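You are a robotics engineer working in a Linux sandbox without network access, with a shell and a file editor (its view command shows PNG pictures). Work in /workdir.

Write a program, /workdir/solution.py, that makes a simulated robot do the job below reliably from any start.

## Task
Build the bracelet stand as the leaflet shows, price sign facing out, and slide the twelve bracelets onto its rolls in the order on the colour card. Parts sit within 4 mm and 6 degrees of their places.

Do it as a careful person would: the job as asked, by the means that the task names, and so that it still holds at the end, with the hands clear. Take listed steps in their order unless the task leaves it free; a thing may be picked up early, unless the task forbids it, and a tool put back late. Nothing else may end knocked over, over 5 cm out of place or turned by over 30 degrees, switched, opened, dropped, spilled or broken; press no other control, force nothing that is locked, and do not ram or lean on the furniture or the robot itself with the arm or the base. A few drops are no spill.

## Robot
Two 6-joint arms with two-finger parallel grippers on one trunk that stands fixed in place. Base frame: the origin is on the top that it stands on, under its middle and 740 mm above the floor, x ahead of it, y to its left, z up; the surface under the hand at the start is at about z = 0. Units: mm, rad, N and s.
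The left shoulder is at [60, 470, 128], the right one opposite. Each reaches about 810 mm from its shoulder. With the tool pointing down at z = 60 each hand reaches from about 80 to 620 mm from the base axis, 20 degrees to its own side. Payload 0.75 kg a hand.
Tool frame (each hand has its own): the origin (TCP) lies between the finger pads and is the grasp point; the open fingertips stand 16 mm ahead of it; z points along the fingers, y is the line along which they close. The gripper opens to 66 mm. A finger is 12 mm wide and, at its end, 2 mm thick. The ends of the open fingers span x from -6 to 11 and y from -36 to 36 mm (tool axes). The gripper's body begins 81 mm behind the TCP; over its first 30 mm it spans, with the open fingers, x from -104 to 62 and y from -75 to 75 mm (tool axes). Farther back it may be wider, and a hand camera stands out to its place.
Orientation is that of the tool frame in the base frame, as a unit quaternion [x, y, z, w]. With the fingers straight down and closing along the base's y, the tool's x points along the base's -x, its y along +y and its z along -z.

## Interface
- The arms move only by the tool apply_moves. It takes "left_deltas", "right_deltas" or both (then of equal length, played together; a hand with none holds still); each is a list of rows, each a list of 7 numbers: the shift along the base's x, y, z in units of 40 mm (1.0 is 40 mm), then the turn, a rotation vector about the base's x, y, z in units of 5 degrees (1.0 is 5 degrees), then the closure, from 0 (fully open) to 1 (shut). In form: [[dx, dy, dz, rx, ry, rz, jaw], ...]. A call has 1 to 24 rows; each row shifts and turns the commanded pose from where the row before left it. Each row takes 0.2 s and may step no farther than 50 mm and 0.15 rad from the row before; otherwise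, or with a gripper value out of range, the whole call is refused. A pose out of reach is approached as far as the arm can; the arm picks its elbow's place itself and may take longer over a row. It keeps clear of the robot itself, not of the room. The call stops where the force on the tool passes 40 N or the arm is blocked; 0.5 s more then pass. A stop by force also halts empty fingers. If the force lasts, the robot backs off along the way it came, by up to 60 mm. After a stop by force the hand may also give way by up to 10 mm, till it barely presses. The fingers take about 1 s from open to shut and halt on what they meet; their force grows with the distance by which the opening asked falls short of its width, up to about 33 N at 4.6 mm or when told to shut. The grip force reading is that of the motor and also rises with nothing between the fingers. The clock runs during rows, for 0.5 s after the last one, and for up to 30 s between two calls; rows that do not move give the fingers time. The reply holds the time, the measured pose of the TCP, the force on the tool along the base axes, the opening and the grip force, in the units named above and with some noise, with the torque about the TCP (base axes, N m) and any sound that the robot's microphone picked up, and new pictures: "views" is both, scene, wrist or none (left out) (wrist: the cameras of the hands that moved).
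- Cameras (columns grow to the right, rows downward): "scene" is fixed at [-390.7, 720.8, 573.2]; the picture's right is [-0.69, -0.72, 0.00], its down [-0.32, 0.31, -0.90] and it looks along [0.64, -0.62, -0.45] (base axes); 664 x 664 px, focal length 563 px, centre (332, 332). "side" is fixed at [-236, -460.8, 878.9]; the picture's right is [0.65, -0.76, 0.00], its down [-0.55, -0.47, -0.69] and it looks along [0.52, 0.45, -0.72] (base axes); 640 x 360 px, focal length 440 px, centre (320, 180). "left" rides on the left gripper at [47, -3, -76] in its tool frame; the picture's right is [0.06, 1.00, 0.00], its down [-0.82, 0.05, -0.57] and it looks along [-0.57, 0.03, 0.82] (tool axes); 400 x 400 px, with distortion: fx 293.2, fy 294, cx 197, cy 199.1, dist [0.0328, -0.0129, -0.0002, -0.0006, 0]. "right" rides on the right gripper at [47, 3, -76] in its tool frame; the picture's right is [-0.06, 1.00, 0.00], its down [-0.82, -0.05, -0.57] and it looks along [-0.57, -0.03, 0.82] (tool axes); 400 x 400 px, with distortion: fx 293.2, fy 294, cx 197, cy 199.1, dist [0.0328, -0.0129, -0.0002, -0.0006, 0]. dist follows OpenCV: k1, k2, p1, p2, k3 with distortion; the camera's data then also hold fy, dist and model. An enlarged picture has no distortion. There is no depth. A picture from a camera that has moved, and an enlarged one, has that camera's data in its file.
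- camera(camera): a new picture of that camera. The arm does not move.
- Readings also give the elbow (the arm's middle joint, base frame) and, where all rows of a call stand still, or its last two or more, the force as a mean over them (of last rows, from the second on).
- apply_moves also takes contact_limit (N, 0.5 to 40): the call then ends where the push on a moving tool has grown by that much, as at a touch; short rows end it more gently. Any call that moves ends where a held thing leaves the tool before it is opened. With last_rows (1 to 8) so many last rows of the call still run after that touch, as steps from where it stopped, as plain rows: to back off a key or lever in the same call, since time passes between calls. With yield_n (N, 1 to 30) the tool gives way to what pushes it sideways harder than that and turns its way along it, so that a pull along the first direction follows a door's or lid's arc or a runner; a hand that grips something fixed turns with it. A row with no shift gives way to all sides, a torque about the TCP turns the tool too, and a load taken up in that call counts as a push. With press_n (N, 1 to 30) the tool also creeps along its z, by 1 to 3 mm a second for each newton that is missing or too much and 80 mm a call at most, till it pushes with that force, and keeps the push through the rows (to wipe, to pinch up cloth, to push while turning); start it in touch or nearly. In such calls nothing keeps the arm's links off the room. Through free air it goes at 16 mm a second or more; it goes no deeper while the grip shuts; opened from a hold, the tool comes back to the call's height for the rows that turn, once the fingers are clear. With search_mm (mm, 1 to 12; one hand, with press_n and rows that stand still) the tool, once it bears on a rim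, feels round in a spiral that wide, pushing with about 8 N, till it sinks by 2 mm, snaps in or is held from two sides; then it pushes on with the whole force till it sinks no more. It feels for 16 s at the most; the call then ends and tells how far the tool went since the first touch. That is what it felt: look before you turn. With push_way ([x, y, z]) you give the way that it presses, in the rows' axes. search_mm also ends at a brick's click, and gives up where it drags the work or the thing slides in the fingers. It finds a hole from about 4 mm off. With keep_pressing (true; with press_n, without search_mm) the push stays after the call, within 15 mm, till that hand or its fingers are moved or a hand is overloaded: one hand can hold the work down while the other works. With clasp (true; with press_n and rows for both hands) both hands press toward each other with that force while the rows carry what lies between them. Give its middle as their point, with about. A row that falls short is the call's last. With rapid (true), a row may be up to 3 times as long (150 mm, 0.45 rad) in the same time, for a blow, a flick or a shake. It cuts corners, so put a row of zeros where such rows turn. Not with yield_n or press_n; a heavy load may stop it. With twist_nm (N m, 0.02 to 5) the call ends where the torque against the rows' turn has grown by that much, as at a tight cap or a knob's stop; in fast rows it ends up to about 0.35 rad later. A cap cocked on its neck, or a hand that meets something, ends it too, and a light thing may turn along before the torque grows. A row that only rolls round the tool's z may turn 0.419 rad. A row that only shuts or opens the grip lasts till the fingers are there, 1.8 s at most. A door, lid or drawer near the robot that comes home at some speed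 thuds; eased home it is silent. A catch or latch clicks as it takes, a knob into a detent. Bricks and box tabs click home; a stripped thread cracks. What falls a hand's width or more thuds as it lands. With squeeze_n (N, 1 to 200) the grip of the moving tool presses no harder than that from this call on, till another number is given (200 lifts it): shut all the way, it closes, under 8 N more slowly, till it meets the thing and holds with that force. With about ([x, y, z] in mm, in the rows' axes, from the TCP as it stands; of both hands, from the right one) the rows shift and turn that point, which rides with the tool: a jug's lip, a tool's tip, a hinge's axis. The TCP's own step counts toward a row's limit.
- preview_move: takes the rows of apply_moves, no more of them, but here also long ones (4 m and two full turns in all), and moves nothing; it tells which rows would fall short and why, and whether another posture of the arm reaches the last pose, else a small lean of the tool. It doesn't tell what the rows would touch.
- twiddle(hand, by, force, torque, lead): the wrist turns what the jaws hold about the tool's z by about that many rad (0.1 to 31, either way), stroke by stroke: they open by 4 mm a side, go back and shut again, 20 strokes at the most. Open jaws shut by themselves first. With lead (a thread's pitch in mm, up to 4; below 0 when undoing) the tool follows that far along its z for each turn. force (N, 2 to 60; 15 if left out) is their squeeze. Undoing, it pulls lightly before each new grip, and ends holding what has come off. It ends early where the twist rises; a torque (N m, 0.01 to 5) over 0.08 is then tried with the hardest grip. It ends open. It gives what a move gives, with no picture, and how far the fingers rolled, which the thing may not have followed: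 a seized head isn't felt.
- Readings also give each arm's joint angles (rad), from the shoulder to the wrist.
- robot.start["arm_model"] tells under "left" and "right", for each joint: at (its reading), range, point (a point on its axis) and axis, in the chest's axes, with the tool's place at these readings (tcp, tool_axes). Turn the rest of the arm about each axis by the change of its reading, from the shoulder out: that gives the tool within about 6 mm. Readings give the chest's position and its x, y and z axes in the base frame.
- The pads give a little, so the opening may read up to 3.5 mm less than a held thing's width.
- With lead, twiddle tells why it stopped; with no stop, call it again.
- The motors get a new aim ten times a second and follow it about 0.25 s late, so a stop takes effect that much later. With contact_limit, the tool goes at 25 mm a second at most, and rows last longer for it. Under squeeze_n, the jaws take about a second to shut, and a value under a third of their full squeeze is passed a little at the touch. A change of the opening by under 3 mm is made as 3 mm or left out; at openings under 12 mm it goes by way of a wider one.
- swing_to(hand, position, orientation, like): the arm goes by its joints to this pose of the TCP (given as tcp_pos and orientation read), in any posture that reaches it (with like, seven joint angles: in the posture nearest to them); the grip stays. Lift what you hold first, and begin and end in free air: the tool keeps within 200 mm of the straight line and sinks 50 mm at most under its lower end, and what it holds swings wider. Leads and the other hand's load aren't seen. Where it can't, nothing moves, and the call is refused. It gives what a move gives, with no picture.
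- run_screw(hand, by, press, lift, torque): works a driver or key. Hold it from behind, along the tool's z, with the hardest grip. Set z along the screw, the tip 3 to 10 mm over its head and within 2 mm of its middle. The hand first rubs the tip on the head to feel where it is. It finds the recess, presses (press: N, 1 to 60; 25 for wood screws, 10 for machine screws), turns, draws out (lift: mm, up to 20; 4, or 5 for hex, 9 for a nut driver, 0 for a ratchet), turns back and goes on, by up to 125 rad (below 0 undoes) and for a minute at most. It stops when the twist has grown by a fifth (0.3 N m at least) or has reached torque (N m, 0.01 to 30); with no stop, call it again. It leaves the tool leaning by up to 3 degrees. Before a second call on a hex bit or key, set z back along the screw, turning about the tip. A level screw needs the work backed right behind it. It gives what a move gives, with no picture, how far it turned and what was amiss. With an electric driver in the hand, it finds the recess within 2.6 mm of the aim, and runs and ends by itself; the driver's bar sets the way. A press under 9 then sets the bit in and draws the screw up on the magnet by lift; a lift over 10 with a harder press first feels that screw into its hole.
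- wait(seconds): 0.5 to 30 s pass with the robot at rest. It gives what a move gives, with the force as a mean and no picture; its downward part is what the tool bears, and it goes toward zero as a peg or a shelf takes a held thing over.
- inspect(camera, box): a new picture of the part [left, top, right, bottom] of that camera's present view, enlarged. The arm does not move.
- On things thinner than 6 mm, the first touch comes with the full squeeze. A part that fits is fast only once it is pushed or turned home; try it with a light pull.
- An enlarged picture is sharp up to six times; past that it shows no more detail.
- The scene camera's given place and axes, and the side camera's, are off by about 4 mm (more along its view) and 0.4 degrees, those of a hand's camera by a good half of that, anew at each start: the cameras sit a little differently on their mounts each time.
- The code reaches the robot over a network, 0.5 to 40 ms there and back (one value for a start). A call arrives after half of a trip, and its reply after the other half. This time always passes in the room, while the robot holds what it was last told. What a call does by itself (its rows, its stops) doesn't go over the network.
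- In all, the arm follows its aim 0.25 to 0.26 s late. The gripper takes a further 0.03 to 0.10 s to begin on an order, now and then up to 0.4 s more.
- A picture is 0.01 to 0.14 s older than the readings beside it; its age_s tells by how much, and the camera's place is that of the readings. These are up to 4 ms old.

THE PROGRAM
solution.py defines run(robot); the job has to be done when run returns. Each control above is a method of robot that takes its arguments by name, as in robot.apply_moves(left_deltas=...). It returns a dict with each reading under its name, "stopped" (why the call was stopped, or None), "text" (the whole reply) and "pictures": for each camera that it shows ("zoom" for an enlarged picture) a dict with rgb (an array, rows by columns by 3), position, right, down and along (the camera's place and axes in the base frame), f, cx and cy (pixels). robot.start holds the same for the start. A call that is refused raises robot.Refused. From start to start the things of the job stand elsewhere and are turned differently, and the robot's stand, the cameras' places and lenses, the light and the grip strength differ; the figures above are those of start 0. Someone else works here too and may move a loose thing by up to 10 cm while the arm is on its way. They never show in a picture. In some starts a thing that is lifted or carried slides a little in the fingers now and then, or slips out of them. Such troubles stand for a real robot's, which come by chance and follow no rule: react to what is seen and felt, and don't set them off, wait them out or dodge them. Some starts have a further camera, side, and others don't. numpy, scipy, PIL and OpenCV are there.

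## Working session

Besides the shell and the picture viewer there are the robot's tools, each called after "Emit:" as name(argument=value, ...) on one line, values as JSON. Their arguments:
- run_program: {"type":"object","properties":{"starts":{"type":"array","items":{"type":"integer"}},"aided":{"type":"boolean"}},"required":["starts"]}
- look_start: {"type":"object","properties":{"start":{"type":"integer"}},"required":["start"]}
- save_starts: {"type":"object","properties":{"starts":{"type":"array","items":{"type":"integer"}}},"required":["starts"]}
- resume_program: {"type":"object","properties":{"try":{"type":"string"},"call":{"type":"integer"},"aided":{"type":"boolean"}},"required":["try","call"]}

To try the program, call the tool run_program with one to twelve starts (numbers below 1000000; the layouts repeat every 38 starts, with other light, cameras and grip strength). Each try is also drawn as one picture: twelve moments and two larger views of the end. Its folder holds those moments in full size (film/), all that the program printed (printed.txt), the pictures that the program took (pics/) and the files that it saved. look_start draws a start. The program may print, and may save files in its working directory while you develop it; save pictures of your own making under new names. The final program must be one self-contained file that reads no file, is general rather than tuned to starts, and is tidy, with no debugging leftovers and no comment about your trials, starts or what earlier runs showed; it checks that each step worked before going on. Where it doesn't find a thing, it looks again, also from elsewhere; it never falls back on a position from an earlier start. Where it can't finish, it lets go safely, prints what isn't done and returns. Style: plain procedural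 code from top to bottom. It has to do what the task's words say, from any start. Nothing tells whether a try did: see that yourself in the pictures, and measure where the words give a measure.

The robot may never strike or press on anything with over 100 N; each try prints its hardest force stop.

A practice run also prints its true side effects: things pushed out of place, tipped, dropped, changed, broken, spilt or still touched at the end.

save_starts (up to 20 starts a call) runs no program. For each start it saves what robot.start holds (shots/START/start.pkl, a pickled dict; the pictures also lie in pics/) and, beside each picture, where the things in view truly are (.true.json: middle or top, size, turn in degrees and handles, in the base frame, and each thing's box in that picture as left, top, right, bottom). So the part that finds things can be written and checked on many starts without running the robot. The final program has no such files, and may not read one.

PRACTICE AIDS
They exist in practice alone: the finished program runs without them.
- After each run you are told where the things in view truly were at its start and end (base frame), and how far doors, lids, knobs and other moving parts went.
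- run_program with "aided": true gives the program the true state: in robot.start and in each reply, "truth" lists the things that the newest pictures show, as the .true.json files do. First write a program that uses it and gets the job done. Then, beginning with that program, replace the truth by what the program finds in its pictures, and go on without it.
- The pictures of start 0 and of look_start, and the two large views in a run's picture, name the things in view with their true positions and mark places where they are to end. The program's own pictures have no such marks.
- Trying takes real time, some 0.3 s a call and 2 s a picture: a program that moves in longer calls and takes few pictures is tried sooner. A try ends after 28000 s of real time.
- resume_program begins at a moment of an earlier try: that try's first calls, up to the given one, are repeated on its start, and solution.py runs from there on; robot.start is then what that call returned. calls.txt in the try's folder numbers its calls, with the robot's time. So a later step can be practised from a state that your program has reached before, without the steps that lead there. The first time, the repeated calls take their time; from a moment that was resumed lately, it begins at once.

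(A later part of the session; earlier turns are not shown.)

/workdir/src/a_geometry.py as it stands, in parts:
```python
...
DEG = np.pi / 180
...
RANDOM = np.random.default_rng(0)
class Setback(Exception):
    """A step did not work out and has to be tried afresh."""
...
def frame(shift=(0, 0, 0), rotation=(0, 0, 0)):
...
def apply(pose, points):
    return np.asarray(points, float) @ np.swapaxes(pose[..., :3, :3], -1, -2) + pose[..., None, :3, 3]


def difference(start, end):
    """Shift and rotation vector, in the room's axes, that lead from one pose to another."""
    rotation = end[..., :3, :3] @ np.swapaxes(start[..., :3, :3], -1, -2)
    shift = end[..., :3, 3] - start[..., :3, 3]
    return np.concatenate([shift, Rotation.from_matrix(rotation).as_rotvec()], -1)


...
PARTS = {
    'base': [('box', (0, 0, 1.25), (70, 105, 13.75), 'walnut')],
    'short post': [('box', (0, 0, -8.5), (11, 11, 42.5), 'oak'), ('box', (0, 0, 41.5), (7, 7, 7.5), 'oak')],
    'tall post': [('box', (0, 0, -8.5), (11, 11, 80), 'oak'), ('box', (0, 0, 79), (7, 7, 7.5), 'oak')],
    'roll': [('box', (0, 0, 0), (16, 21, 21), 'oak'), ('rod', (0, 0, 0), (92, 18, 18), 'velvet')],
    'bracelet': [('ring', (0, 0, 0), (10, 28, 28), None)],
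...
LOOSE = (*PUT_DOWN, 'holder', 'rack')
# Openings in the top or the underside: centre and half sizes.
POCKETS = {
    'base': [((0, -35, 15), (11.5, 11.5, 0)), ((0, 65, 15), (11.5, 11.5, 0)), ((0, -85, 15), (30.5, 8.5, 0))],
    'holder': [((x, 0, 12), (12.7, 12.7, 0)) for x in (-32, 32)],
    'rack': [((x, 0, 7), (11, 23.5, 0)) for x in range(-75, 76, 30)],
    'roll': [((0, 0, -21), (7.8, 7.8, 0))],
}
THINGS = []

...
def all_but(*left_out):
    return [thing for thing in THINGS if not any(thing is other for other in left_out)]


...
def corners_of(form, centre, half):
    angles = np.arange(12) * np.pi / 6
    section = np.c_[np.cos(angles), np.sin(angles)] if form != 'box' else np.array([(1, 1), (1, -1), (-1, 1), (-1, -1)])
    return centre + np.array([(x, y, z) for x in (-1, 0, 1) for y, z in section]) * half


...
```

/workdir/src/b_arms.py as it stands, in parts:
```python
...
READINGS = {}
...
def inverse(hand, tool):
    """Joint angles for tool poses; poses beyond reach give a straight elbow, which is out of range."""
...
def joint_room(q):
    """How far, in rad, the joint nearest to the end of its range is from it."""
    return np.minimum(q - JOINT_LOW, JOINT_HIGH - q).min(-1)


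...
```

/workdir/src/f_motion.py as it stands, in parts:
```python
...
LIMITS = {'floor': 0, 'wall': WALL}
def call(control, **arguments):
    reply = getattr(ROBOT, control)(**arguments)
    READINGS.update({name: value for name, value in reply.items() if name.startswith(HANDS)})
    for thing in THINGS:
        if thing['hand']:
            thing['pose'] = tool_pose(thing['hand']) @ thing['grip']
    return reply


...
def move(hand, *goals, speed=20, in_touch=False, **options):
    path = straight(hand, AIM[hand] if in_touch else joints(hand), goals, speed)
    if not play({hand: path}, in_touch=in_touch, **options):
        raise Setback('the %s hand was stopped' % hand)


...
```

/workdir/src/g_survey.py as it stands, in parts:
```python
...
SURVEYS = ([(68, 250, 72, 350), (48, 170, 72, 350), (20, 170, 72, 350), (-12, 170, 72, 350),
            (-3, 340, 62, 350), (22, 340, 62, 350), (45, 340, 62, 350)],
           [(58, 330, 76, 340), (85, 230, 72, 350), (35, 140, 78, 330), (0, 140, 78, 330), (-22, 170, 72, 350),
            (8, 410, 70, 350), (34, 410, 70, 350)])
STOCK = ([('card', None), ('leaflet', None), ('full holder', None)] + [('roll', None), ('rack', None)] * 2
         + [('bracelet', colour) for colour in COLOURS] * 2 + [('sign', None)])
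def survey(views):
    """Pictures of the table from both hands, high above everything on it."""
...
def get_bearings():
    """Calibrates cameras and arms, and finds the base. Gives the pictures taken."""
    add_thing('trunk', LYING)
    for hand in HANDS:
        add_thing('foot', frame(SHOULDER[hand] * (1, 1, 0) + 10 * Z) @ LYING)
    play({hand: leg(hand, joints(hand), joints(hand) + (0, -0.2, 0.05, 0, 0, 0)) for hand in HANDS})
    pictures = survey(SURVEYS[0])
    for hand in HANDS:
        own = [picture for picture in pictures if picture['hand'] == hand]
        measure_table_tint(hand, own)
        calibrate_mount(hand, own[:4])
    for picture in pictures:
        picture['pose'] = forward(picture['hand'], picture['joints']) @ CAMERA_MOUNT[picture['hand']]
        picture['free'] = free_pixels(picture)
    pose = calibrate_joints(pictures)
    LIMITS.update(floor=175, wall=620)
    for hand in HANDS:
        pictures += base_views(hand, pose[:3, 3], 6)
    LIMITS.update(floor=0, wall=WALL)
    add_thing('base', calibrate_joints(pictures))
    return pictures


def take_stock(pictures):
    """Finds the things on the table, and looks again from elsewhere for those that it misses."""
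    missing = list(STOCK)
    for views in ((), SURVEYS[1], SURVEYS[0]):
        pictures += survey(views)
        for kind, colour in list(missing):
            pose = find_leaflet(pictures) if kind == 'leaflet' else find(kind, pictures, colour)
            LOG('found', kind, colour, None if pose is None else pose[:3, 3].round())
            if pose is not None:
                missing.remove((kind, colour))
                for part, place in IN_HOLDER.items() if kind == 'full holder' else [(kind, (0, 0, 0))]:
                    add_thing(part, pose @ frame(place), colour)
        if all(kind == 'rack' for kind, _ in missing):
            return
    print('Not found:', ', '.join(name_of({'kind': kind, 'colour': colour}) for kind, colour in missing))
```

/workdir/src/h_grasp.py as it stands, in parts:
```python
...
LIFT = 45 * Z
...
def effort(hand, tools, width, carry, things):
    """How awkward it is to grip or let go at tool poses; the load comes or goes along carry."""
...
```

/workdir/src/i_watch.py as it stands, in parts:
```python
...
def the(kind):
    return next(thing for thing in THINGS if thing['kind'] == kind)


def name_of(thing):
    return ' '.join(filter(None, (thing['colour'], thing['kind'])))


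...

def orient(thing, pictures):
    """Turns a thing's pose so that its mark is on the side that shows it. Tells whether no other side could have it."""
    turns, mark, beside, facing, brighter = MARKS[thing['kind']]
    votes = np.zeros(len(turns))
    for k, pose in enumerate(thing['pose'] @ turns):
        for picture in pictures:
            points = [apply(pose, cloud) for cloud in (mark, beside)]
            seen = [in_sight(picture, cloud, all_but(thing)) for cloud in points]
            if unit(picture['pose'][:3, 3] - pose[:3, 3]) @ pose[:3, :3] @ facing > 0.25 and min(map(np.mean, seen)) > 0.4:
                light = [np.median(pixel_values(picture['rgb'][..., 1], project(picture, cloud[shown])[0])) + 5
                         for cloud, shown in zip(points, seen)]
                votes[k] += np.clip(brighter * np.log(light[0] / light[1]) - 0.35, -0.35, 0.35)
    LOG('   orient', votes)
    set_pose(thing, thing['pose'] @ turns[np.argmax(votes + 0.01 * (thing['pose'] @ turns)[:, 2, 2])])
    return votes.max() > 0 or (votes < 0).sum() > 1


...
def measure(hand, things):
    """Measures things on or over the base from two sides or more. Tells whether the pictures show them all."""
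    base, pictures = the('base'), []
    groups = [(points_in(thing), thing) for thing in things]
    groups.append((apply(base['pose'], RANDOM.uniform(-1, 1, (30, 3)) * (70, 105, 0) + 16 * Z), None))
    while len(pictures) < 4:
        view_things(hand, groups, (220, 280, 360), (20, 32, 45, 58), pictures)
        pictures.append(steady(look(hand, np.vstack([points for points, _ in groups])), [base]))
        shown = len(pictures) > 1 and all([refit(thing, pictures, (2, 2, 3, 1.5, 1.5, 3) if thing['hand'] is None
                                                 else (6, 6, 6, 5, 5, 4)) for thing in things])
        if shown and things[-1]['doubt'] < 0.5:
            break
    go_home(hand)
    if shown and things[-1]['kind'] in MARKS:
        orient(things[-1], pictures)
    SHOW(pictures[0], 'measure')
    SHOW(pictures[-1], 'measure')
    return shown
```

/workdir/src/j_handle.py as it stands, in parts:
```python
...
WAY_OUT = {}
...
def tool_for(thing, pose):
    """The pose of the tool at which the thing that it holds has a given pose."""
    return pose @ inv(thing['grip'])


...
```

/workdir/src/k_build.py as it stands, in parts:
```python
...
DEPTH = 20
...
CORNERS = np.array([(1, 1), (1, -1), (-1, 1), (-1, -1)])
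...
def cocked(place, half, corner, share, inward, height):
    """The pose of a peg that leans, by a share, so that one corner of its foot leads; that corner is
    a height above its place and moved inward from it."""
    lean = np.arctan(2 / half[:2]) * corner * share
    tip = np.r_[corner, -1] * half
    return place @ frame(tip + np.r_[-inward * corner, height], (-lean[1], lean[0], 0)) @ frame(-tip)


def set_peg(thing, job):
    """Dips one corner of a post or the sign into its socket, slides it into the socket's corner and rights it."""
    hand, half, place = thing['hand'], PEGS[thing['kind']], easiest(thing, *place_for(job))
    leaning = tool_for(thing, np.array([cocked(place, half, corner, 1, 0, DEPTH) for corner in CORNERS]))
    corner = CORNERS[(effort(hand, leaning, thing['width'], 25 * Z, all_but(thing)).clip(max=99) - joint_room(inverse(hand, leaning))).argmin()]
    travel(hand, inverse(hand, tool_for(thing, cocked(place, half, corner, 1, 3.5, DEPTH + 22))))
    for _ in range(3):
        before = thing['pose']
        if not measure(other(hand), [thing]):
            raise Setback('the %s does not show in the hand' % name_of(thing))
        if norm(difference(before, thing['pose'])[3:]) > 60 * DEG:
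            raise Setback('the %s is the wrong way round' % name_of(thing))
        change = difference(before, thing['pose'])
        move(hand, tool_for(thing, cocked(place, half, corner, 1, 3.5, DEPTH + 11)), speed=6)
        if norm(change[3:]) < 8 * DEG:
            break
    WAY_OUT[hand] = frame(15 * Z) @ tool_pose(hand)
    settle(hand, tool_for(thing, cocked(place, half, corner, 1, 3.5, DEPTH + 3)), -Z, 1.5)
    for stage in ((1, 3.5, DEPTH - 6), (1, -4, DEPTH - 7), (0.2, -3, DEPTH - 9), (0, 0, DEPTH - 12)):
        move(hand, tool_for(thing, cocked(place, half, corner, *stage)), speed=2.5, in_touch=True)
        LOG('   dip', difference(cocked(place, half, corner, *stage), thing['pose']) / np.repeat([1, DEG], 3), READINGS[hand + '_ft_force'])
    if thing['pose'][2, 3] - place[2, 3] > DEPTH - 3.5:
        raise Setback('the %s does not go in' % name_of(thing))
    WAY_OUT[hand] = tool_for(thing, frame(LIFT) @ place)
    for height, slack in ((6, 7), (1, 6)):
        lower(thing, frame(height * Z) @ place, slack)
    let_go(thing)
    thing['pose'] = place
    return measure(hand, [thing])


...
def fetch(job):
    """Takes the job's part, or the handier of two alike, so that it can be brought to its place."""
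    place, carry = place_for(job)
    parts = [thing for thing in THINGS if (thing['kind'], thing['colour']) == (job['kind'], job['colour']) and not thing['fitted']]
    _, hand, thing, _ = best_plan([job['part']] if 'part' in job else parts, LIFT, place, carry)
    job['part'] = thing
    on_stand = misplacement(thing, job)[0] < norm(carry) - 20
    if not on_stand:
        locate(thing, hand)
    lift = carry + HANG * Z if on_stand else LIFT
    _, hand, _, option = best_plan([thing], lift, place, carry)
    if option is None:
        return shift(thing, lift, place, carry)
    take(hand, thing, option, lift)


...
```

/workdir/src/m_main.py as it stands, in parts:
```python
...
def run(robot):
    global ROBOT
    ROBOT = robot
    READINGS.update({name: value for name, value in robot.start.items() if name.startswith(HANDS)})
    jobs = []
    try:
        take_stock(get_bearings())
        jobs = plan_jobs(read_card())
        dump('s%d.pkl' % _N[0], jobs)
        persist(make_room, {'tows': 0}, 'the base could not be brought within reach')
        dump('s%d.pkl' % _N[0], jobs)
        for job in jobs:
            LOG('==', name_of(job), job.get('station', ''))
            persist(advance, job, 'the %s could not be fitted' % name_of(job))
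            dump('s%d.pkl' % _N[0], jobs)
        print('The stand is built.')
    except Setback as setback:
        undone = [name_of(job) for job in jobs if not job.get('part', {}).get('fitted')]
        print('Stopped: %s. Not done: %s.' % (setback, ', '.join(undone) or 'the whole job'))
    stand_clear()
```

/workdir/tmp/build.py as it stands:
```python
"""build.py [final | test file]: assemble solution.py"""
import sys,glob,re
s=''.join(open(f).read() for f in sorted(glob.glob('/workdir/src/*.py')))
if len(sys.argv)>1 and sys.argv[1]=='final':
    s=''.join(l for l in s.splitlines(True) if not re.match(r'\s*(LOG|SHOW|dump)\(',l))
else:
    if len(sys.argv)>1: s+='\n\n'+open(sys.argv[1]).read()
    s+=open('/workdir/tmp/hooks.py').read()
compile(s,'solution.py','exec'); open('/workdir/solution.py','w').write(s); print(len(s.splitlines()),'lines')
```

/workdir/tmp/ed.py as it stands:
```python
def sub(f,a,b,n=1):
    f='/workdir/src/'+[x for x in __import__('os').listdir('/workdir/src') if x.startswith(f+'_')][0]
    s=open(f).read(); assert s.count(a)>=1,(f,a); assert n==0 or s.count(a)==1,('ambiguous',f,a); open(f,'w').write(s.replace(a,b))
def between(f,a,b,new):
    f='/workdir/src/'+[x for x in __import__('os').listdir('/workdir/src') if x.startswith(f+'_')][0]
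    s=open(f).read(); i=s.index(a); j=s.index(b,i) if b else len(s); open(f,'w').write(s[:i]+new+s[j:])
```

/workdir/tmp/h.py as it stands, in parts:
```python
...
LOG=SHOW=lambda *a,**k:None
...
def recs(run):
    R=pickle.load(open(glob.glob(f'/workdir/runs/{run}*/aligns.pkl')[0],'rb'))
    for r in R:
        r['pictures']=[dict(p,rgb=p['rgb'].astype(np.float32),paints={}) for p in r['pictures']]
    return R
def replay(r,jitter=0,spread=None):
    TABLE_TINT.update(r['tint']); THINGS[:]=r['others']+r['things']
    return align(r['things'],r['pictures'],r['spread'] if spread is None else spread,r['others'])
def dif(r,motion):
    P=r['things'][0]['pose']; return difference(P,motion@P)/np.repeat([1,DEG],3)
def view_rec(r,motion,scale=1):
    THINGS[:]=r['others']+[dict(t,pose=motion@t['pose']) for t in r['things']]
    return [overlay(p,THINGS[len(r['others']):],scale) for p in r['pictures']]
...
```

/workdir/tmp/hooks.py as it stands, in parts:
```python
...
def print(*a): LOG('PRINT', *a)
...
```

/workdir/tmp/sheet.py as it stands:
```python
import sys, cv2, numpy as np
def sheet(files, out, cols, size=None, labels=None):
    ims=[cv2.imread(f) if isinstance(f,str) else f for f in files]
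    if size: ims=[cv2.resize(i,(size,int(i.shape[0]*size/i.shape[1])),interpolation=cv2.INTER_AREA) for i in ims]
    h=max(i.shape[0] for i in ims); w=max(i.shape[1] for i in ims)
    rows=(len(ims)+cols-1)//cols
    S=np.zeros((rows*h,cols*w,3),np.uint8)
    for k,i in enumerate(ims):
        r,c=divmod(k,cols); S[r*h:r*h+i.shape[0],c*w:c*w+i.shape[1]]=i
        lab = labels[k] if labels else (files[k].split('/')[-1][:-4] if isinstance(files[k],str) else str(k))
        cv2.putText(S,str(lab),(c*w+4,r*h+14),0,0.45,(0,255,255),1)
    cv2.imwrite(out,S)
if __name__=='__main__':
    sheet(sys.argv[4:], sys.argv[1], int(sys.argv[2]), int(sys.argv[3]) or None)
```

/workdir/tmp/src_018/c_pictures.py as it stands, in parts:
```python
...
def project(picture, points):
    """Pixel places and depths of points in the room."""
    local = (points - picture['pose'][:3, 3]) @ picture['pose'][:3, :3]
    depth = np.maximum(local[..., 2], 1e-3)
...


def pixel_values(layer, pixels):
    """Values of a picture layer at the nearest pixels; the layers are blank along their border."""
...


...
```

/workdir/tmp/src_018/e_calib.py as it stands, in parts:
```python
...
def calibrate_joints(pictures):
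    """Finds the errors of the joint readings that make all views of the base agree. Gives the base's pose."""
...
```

```bash
cd /workdir/tmp; cat h.py | head -60; cat > p1.py <<'EOF'
from ed import *
sub('a', """# Openings in the top or the underside: centre and half sizes.
""", """# Openings and labels in the faces: centre and half sizes.
""")
sub('a', """    'roll': [((0, 0, -21), (7.8, 7.8, 0))],
""", """    'roll': [((0, 0, -21), (7.8, 7.8, 0))],
    'sign': [((0, -8, 9.9), (28.7, 0, 11.3))],
""")
sub('i', """    return next(thing for thing in THINGS if thing['kind'] == kind)
""", """    for thing in THINGS:
        if thing['kind'] == kind:
            return thing
    raise Setback('the %s was not found' % kind)
""")
sub('i', "def orient(thing, pictures):", "def orient(thing, pictures, trust=0.0):")
sub('i', """    votes = np.zeros(len(turns))
""", """    votes = trust * np.eye(len(turns))[0]
""")
sub('i', """light = [np.median(pixel_values(picture['rgb'][..., 1], project(picture, cloud[shown])[0])) + 5""",
 """light = [np.percentile(pixel_values(picture['rgb'][..., 1], project(picture, cloud[shown])[0]), 50 + 20 * brighter) + 5""")
sub('i', "orient(things[-1], pictures)", "orient(things[-1], pictures, 0.3)")
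sub('k', """    corner = CORNERS[(effort(hand, leaning, thing['width'], 25 * Z, all_but(thing)).clip(max=99) - joint_room(inverse(hand, leaning))).argmin()]
""", """    costs = effort(hand, leaning, thing['width'], 25 * Z, all_but(thing)).clip(max=99) - joint_room(inverse(hand, leaning))
    corner = CORNERS[np.argmin(costs + 2 * (np.arange(4) != RANDOM.integers(4)) * (job['tries'] > 1))]
""")
between('k', "    for stage in ((1, 3.5, DEPTH - 6)", "    WAY_OUT[hand] = tool_for(thing, frame(LIFT) @ place)\n    for height", """    for stages in ([(1, 3.5, 6), (1, -4, 7)], [(1, -10, 5.5)], [(0.2, -3, 9), (0, 0, 12)]):
        if len(stages) > 1 or thing['pose'][2, 3] - cocked(place, half, corner, 1, 0, DEPTH - 7)[2, 3] > 2.5:
            move(hand, *[tool_for(thing, cocked(place, half, corner, share, inward, DEPTH - dip)) for share, inward, dip in stages],
                 speed=2.5, in_touch=True)
            LOG('   dip', difference(cocked(place, half, corner, *stages[-1][:2], DEPTH - stages[-1][2]), thing['pose']) / np.repeat([1, DEG], 3), READINGS[hand + '_ft_force'])
    if thing['pose'][2, 3] - place[2, 3] > DEPTH - 3.5:
        raise Setback('the %s does not go in' % name_of(thing))
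""")
sub('g', """    pose = calibrate_joints(pictures)
    LIMITS""", """    pose = calibrate_joints(pictures)
    if pose is None:
        pictures += survey(SURVEYS[1])
        pose = calibrate_joints(pictures)
    if pose is None:
        raise Setback('the base was not found')
    LIMITS""")
sub('g', """def take_stock(pictures):
    \"\"\"Finds the things on the table, and looks again from elsewhere for those that it misses.\"\"\"
    missing = list(STOCK)
""", """def take_stock(pictures, wanted):
    \"\"\"Finds the wanted things on the table, and looks again from elsewhere for those that it misses.\"\"\"
    missing = list(wanted)
""")
sub('m', "take_stock(get_bearings())", "take_stock(get_bearings(), STOCK)")
sub('k', """    parts = [thing for thing in THINGS if (thing['kind'], thing['colour']) == (job['kind'], job['colour']) and not thing['fitted']]
""", """    parts = [thing for thing in THINGS if (thing['kind'], thing['colour']) == (job['kind'], job['colour']) and not thing['fitted']]
    if not parts:
        return take_stock([], [(job['kind'], job['colour'])])
""")
EOF
python3 p1.py; cd ..; python3 tmp/build.py; ls runs | tail -12
```

```text
import sys,pickle,glob,time,json
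sys.path.insert(0,'/workdir/tmp')
from sheet import sheet
LOG=SHOW=lambda *a,**k:None
for _f in sorted(glob.glob('/workdir/src/*.py')): exec(compile(open(_f).read(),_f,'exec'))
np.set_printoptions(precision=2,suppress=True,linewidth=170)
def overlay(pic,things=None,scale=1,col=(0,255,0),crop=None):
    im=cv2.resize(pic['rgb'][...,::-1].clip(0,255).astype(np.uint8),None,fx=scale,fy=scale,interpolation=cv2.INTER_CUBIC)
    eye=pic['pose'][:3,3]
    for t in (THINGS if things is None else things):
        P,W=edge_points(t,eye,max(.5,3*norm(t['pose'][:3,3]-eye)/pic['f'])); s=in_sight(pic,P,THINGS+[t])
        for u in project(pic,P[s])[0]: cv2.circle(im,tuple(np.int32(((u+.5)*scale-.5)*16)),6,col,-1,cv2.LINE_AA,4)
    return im
def truth_things(T):
    out=[]
    for t in T:
        n=t['name']; c=np.array(t['centre'],float); M=frame(c)@turn(Z,t['yaw']*DEG)
        k='base' if 'base' in n else 'short post' if 'short' in n else 'tall post' if 'tall' in n else 'roll' if 'roll' in n else 'bracelet' if 'bracelet' in n else None
        if k=='bracelet' and c[2]<15: M=M@turn(Y,np.pi/2)
        if k: out.append((k,M))
    return out
RUNS=['007_start13']+['008_start%d'%n for n in (0,2,43,9,49,12,17,56)]
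def load(run):
    L=pickle.load(open(f'/workdir/runs/{run}/log.pkl','rb')); return L
def pics_of(L,tags=('survey','calib')):
    out=[]
    for e in L:
        if e['tag'] in tags and e.get('pictures'):
            READINGS.update(e)
            for h in HANDS:
                if h in e['pictures']: out.append(dict(develop(h,e['pictures'][h]),tag=e['tag']))
    return out
PC={'red':(0,0,255),'orange':(0,128,255),'yellow':(0,255,255),'green':(0,200,0),'teal':(255,255,0),'purple':(255,0,200),'walnut':(60,40,150),'oak':(60,140,190),'velvet':(150,0,0),'pale':(255,255,255)}
def paintview(p):
    im=sum(paint(p,k)[...,None]*np.array(c) for k,c in PC.items())
    return (im*p['free'][...,None]+40*~p['free'][...,None]).clip(0,255).astype(np.uint8)
def recs(run):
    R=pickle.load(open(glob.glob(f'/workdir/runs/{run}*/aligns.pkl')[0],'rb'))
    for r in R:
        r['pictures']=[dict(p,rgb=p['rgb'].astype(np.float32),paints={}) for p in r['pictures']]
    return R
def replay(r,jitter=0,spread=None):
    TABLE_TINT.update(r['tint']); THINGS[:]=r['others']+r['things']
    return align(r['things'],r['pictures'],r['spread'] if spread is None else spread,r['others'])
def dif(r,motion):
    P=r['things'][0]['pose']; return difference(P,motion@P)/np.repeat([1,DEG],3)
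def view_rec(r,motion,scale=1):
    THINGS[:]=r['others']+[dict(t,pose=motion@t['pose']) for t in r['things']]
    return [overlay(p,THINGS[len(r['others']):],scale) for p in r['pictures']]
def state(run,name='state.pkl'):
    S=pickle.load(open(glob.glob(f'/workdir/runs/{run}*/{name}')[0],'rb')); THINGS[:]=S['THINGS']
    for k,v in S.items():
        if k not in('THINGS','N','JOBS'): globals()[k].update(v)
    return S
1943 lines
014_start13
015_start13
016_start13
017_start13
018_start13
019_start13
020_start13
021_start9
022_start0
022_start11
022_start13
023_start13
```

```bash
cd /workdir/tmp; cat > t21.py <<'EOF'
from h import *
for run in ('021','022_start0','022_start11','023'):
    R=[r for r in recs(run) if r['things'][0]['kind']=='sign']
    for r in R[:12]:
        m,s,d=replay(r)
        print(run,r['N'],len(r['pictures']),'old',dif(r,r['res'][0]).round(1),'%.2f'%r['res'][1],'new',dif(r,m).round(1),'%.2f %.2f'%(s,d))
EOF
python3 t21.py
```

```text
021 62 1 old [ 1.5  0.2 -0.1 -0.1  0.2  0.5] 0.88 new [ 1.5  0.3 -0.1 -0.1  0.2  0.5] 0.89 1.05
021 482 1 old [-1.  -1.1 -0.2  0.   0.2 -0.8] 0.98 new [-0.9 -0.5 -0.3  0.   0.1 -0.8] 1.00 1.05
021 802 1 old [-0.2  0.5 -0.9  0.  -0.  -0.1] 1.00 new [-0.   0.8 -0.9  0.   0.1 -0.1] 1.00 0.97
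021 804 1 old [-2.1  3.  -2.2  0.4  0.2 -0.4] 0.97 new [-2.1  3.  -2.2  0.4  0.2 -0.4] 0.97 0.83
021 807 1 old [ 4.7 -3.8 -1.6 -0.5 -1.1  0.4] 0.98 new [ 4.8 -3.8 -1.6 -0.4 -0.6  0.5] 0.93 0.40
021 811 1 old [ 4.1 -4.  -1.2 -0.2 -0.6  2. ] 0.99 new [ 4.2 -4.  -1.5 -0.1 -0.6  1.8] 0.93 0.74
021 817 1 old [ 1.1  0.1 -2.4 -0.  -0.7 -0.3] 0.97 new [ 1.1  0.1 -2.3 -0.1 -0.6 -0.3] 0.98 0.82
021 819 1 old [ 2.6 -0.7 -2.7 -0.3  0.  -0.5] 0.97 new [ 2.6 -0.6 -2.7 -0.2  0.2 -0.6] 0.97 0.39
021 823 1 old [ 1.5 -0.2 -1.8 -0.1 -0.4  0.4] 0.97 new [ 0.8 -0.4 -0.9 -0.2 -0.2  0.4] 0.92 0.82
021 829 1 old [ 0.9  0.2 -1.6 -0.2 -0.6 -0.2] 0.93 new [ 0.7  0.4 -1.  -0.1 -0.4 -0.2] 0.90 0.86
021 831 1 old [ 2.2 -1.5 -3.2 -0.1 -0.   0.1] 0.97 new [ 2.2 -1.5 -3.   0.   0.7  0.3] 0.87 0.38
021 835 1 old [ 0.7 -1.4 -2.1  0.  -0.4  0.9] 0.99 new [-0.3 -1.6 -0.8 -0.3 -0.3  0.7] 0.87 0.81
022_start0 597 1 old [ 1.3 -4.  -1.9 -0.2  0.  -0.3] 0.96 new [ 1.1 -3.8 -1.5 -0.2  0.1 -0.5] 0.76 0.77
022_start0 600 1 old [-0.3  2.2 -1.2  0.4  0.1  0.1] 0.79 new [-0.3  2.2 -1.2  0.4  0.1  0.1] 0.78 0.45
022_start0 618 1 old [ 1.7  0.6 -1.5 -0.   0.4 -0.5] 0.90 new [ 1.7  0.6 -1.5 -0.   0.4 -0.5] 0.90 0.76
022_start0 621 1 old [ 3.5 -1.1  1.1 -0.5 -1.1 -0.4] 0.98 new [ 3.3 -1.1  1.2 -0.4 -0.8 -0.5] 0.93 0.39
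022_start0 638 2 old [ 5.2  0.3  1.3 -4.   0.1 -1.3] 0.89 new [ 5.2  0.4  1.3 -4.   0.1 -1.3] 0.91 1.05
022_start0 642 3 old [-1.   9.3 -3.5 -5.2 -4.7 -2.7] 0.68 new [-0.9  9.2 -3.7 -5.3 -4.4 -2.7] 0.67 0.65
022_start0 645 4 old [ 0.1 -0.3  0.1  0.2 -0.1 -0. ] 0.61 new [ 0.6 -9.4  4.8  9.1  3.1  4. ] 0.90 0.38
022_start0 654 2 old [ 2.9 -9.4  2.6  3.8  3.3 -1.1] 0.81 new [ 2.8 -9.4  2.6  3.9  3.3 -1. ] 0.81 0.38
022_start0 678 1 old [-1.8 -3.  -0.7 -0.7  0.4  7.8] 1.00 new [-1.8 -3.1 -1.  -0.5  0.3  7.8] 0.99 0.73
022_start0 680 1 old [-0.6 -1.6  0.2 -0.6  0.4 -0.2] 1.00 new [-0.6 -1.5  0.3 -0.6  0.4 -0.2] 0.88 0.33
022_start0 695 2 old [ 2.4  2.3 -2.5 -0.5 -1.7 -0.7] 0.66 new [-6.6 -3.4  8.1 -6.2 -2.2 -6. ] 0.59 0.44
022_start0 698 3 old [ 1.7 -8.4  2.1 -1.6  1.5 -1. ] 0.53 new [  2.8 -11.7   2.7  -1.1   1.6  -0.9] 0.50 0.54
022_start11 119 1 old [ 0.3  0.1 -0.9  0.  -0.2 -0.4] 0.98 new [ 0.4 -0.1 -0.7 -0.  -0.1 -0.9] 0.87 1.24
022_start11 488 1 old [ 1.6  0.7 -0.7 -0.1 -0.1 -0.1] 0.96 new [ 1.5  0.6 -0.5 -0.1 -0.  -0.4] 0.88 1.18
022_start11 785 1 old [ 0.3  0.5 -1.  -0.1  0.2 -0.5] 1.00 new [ 0.2  0.5 -0.6 -0.1  0.3 -0.4] 0.73 0.76
022_start11 789 1 old [-3.  -1.9  1.7  0.5 -0.1 -0.1] 0.99 new [-3.  -1.8  1.9  0.6 -0.  -0.1] 0.99 0.47
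022_start11 805 1 old [ 1.3 -0.8 -0.8  0.   0.3  0.2] 1.00 new [ 1.4 -0.8 -0.8 -0.   0.4  0.2] 1.00 0.93
022_start11 808 1 old [-3.7 -3.5  0.1 -0.  -0.1 -0.4] 1.00 new [-3.6 -3.3  0.2 -0.3 -0.1 -0.3] 1.00 0.80
022_start11 811 1 old [ 1.1  2.8  0.3 -3.1  1.2  0.2] 0.94 new [ 1.5  3.8  0.5 -0.6  0.2  0.2] 0.93 0.53
022_start11 827 2 old [-0.8 -1.8  2.1  2.2  1.4  2.5] 0.78 new [-1.2 -1.8  2.4  3.2  2.8  3.3] 0.80 0.34
022_start11 847 2 old [-0.1  0.8 -0.4 -0.  -0.9  0.5] 0.68 new [ 0.4  0.4 -0.4 -0.9 -1.8 -0.6] 0.67 0.38
022_start11 866 2 old [ 1.2 -0.7 -0.7 -1.6  0.2 -2.1] 0.76 new [ 1.2 -0.7 -0.8 -1.6  0.2 -2.1] 0.76 0.34
022_start11 883 2 old [-0.4 -0.1  0.9 -0.9  0.8 -0.4] 0.94 new [-0.1  0.2  0.9 -0.2  0.1 -0.3] 0.94 0.14
023 590 1 old [-0.5  1.9 -0.8 -0.   0.1  0.7] 0.99 new [-0.2  1.8 -0.9  0.3  0.1  1. ] 0.88 0.91
023 592 1 old [-3.6  4.   1.5  5.7  1.3  0.9] 1.00 new [-3.   1.5  2.  -0.4 -0.2  0.9] 0.95 0.59
023 613 1 old [ 2.9  3.2 -0.6 -0.5  0.3  0.2] 1.00 new [ 2.9  3.3 -0.6 -0.4  0.2  0.2] 0.99 0.85
023 615 1 old [-0.8 -2.8 -0.9 -0.7  0.2  0.3] 0.94 new [-0.8 -2.8 -1.  -0.4  0.2  0. ] 0.95 0.77
023 617 1 old [-0.1  0.7  0.3  0.3  0.  -0.7] 1.00 new [-0.   0.8  0.4  0.3  0.  -0.7] 0.88 0.33
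023 631 2 old [-1.5  0.2  1.9  0.2  2.3  0.7] 0.85 new [-0.6  2.1  0.7  0.2 -0.9  0.4] 0.68 0.17
023 649 2 old [ 0.4  0.2  0.4 -0.3 -4.2 -0.9] 0.79 new [ 0.1  0.5  0.1 -0.7  0.1 -1.4] 0.79 0.14
023 652 1 old [ 1.7  0.4 -0.9  0.1  0.5  0.5] 0.96 new [ 0.6  0.4 -0.5 -0.   2.1  0.5] 0.81 0.39
023 664 2 old [-2.2  0.5  0.9  0.5  2.9 -0.8] 0.96 new [-2.2  0.5  0.8 -0.   2.4 -0.8] 0.96 0.23
023 682 2 old [ 0.1  0.1 -0.3 -0.6 -1.9 -0.6] 0.86 new [ 0.2 -0.3 -0.2 -0.3 -1.4  0.2] 0.81 0.18
023 700 2 old [-0.9 -1.2  0.2  0.4 -0.2  1.3] 0.86 new [-1.  -1.   0.5  0.2  0.7  0.8] 0.71 0.18
023 728 1 old [-0.5 -0.1 -1.2 -0.2  0.8  1.9] 0.97 new [-0.6 -0.2 -1.4 -0.1  0.5  1.8] 0.98 0.68
```

```bash
cd /workdir/tmp; cat > t22.py <<'EOF'
from h import *
ims=[]
for run,Ns in (('023',(631,700,652)),('022_start0',(695,)),('022_start11',(847,))):
    for r in [r for r in recs(run) if r['things'][0]['kind']=='sign' and r['N'] in Ns]:
        m,s,d=replay(r)
        for p,im in zip(r['pictures'],view_rec(r,m,3)):
            P=apply(m@r['things'][0]['pose'],corners_of(*PARTS['sign'][0][:3])); u=project(p,P)[0]*3
            c=u.mean(0).astype(int); h=int(np.ptp(u,axis=0).max()/2+15)
            im=np.pad(im,((h,h),(h,h),(0,0)))[c[1]:c[1]+2*h,c[0]:c[0]+2*h]
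            ims.append(cv2.resize(im,(400,400),interpolation=cv2.INTER_AREA))
ims+= [ims[0]*0]*(-len(ims)%3)
cv2.imwrite('s.jpg',np.vstack([np.hstack(ims[i:i+3]) for i in range(0,len(ims),3)]))
EOF
python3 t22.py
```

```text
(no output)
```

View /workdir/tmp/s.jpg

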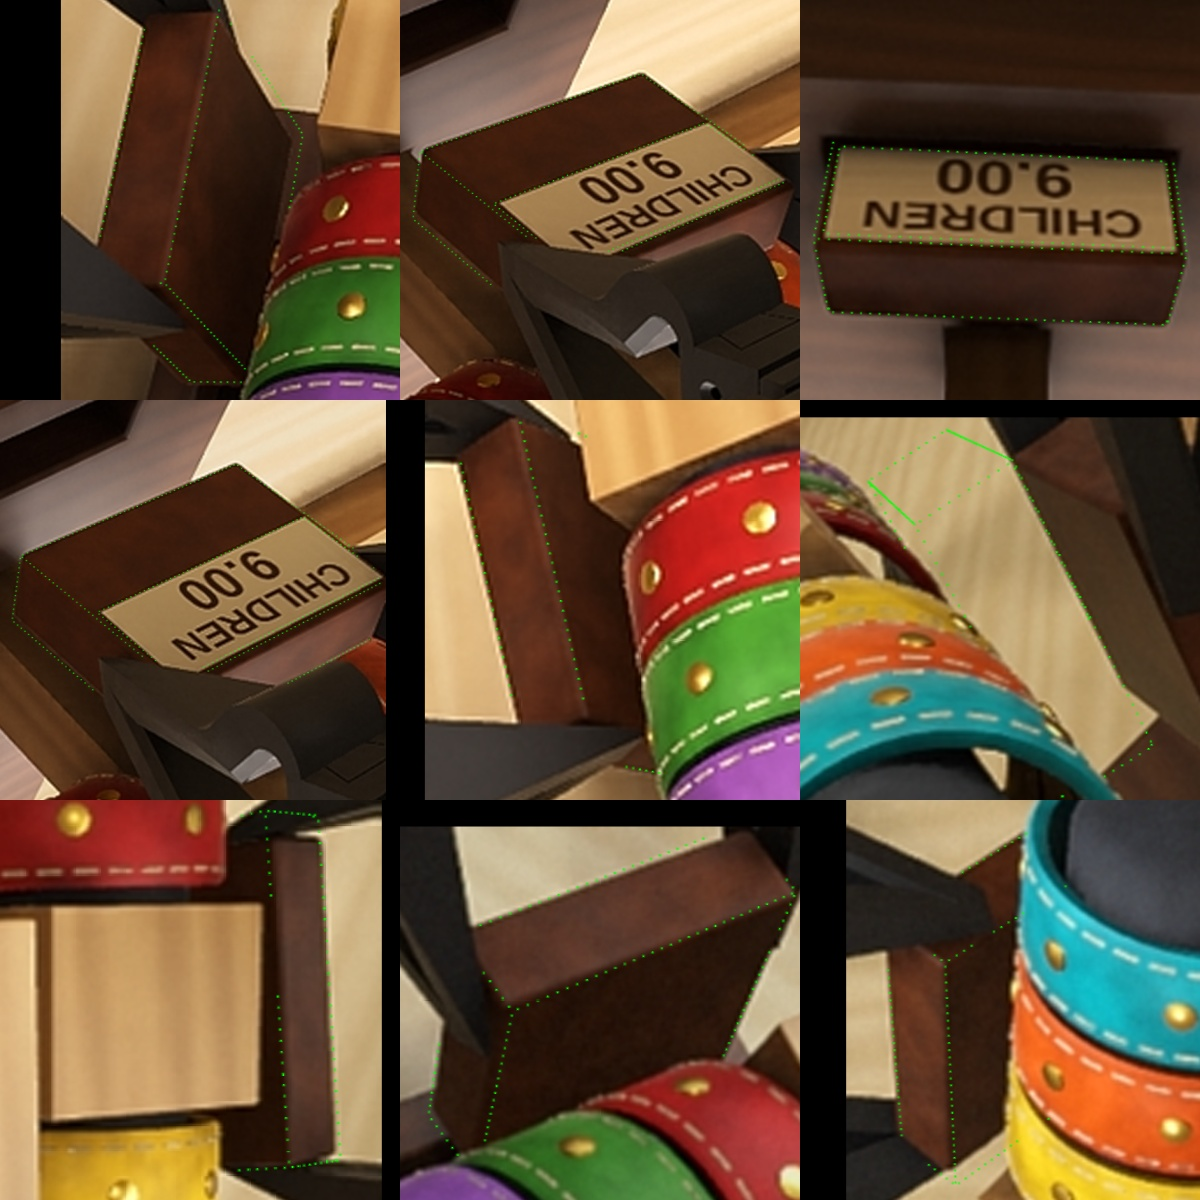

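```bash
cd /workdir/tmp; cat > t21.py <<'EOF'
from h import *
R=[r for run in ('022_start11','023') for r in recs(run) if r['things'][0]['kind']=='sign' and len(r['pictures'])>1][:12]
for hx,lo,hi in ((28.7,-1.4,21.2),(28.7,-1.4,22),(29,-1.5,21.5),(29,-1.5,22.5),(29,-2,22),(28.5,-1,22),(29,-1,22)):
    POCKETS['sign']=[((0,-8,(lo+hi)/2),(hx,0,(hi-lo)/2))]
    s=[replay(r)[1] for r in R]; print(hx,lo,hi,np.round(s,2),np.mean(s).round(3))
EOF
python3 t21.py
```

```text
28.7 -1.4 21.2 [0.8  0.66 0.76 0.94 0.68 0.78 0.95 0.81 0.75 0.74 0.72 0.82] 0.785
28.7 -1.4 22 [0.84 0.74 0.86 0.94 0.8  0.71 0.96 0.92 0.91 0.85 0.88 0.92] 0.861
29 -1.5 21.5 [0.82 0.7  0.76 0.96 0.82 0.77 0.95 0.83 0.85 0.71 0.8  0.9 ] 0.821
29 -1.5 22.5 [0.82 0.68 0.74 0.96 0.79 0.85 0.95 0.9  0.91 0.77 0.87 0.91] 0.845
29 -2 22 [0.84 0.76 0.86 0.89 0.77 0.8  0.94 0.86 0.85 0.8  0.77 0.93] 0.84
28.5 -1 22 [0.83 0.73 0.87 0.89 0.8  0.79 0.94 0.92 0.91 0.84 0.83 0.93] 0.857
29 -1 22 [0.83 0.76 0.87 0.88 0.84 0.79 0.95 0.91 0.91 0.82 0.83 0.93] 0.859
```

```bash
cd /workdir/tmp; python3 -c "
from ed import *
sub('a','((0, -8, 9.9), (28.7, 0, 11.3))','((0, -8, 10.3), (28.7, 0, 11.7))')"; cd ..; python3 tmp/build.py
```

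```text
1943 lines
```

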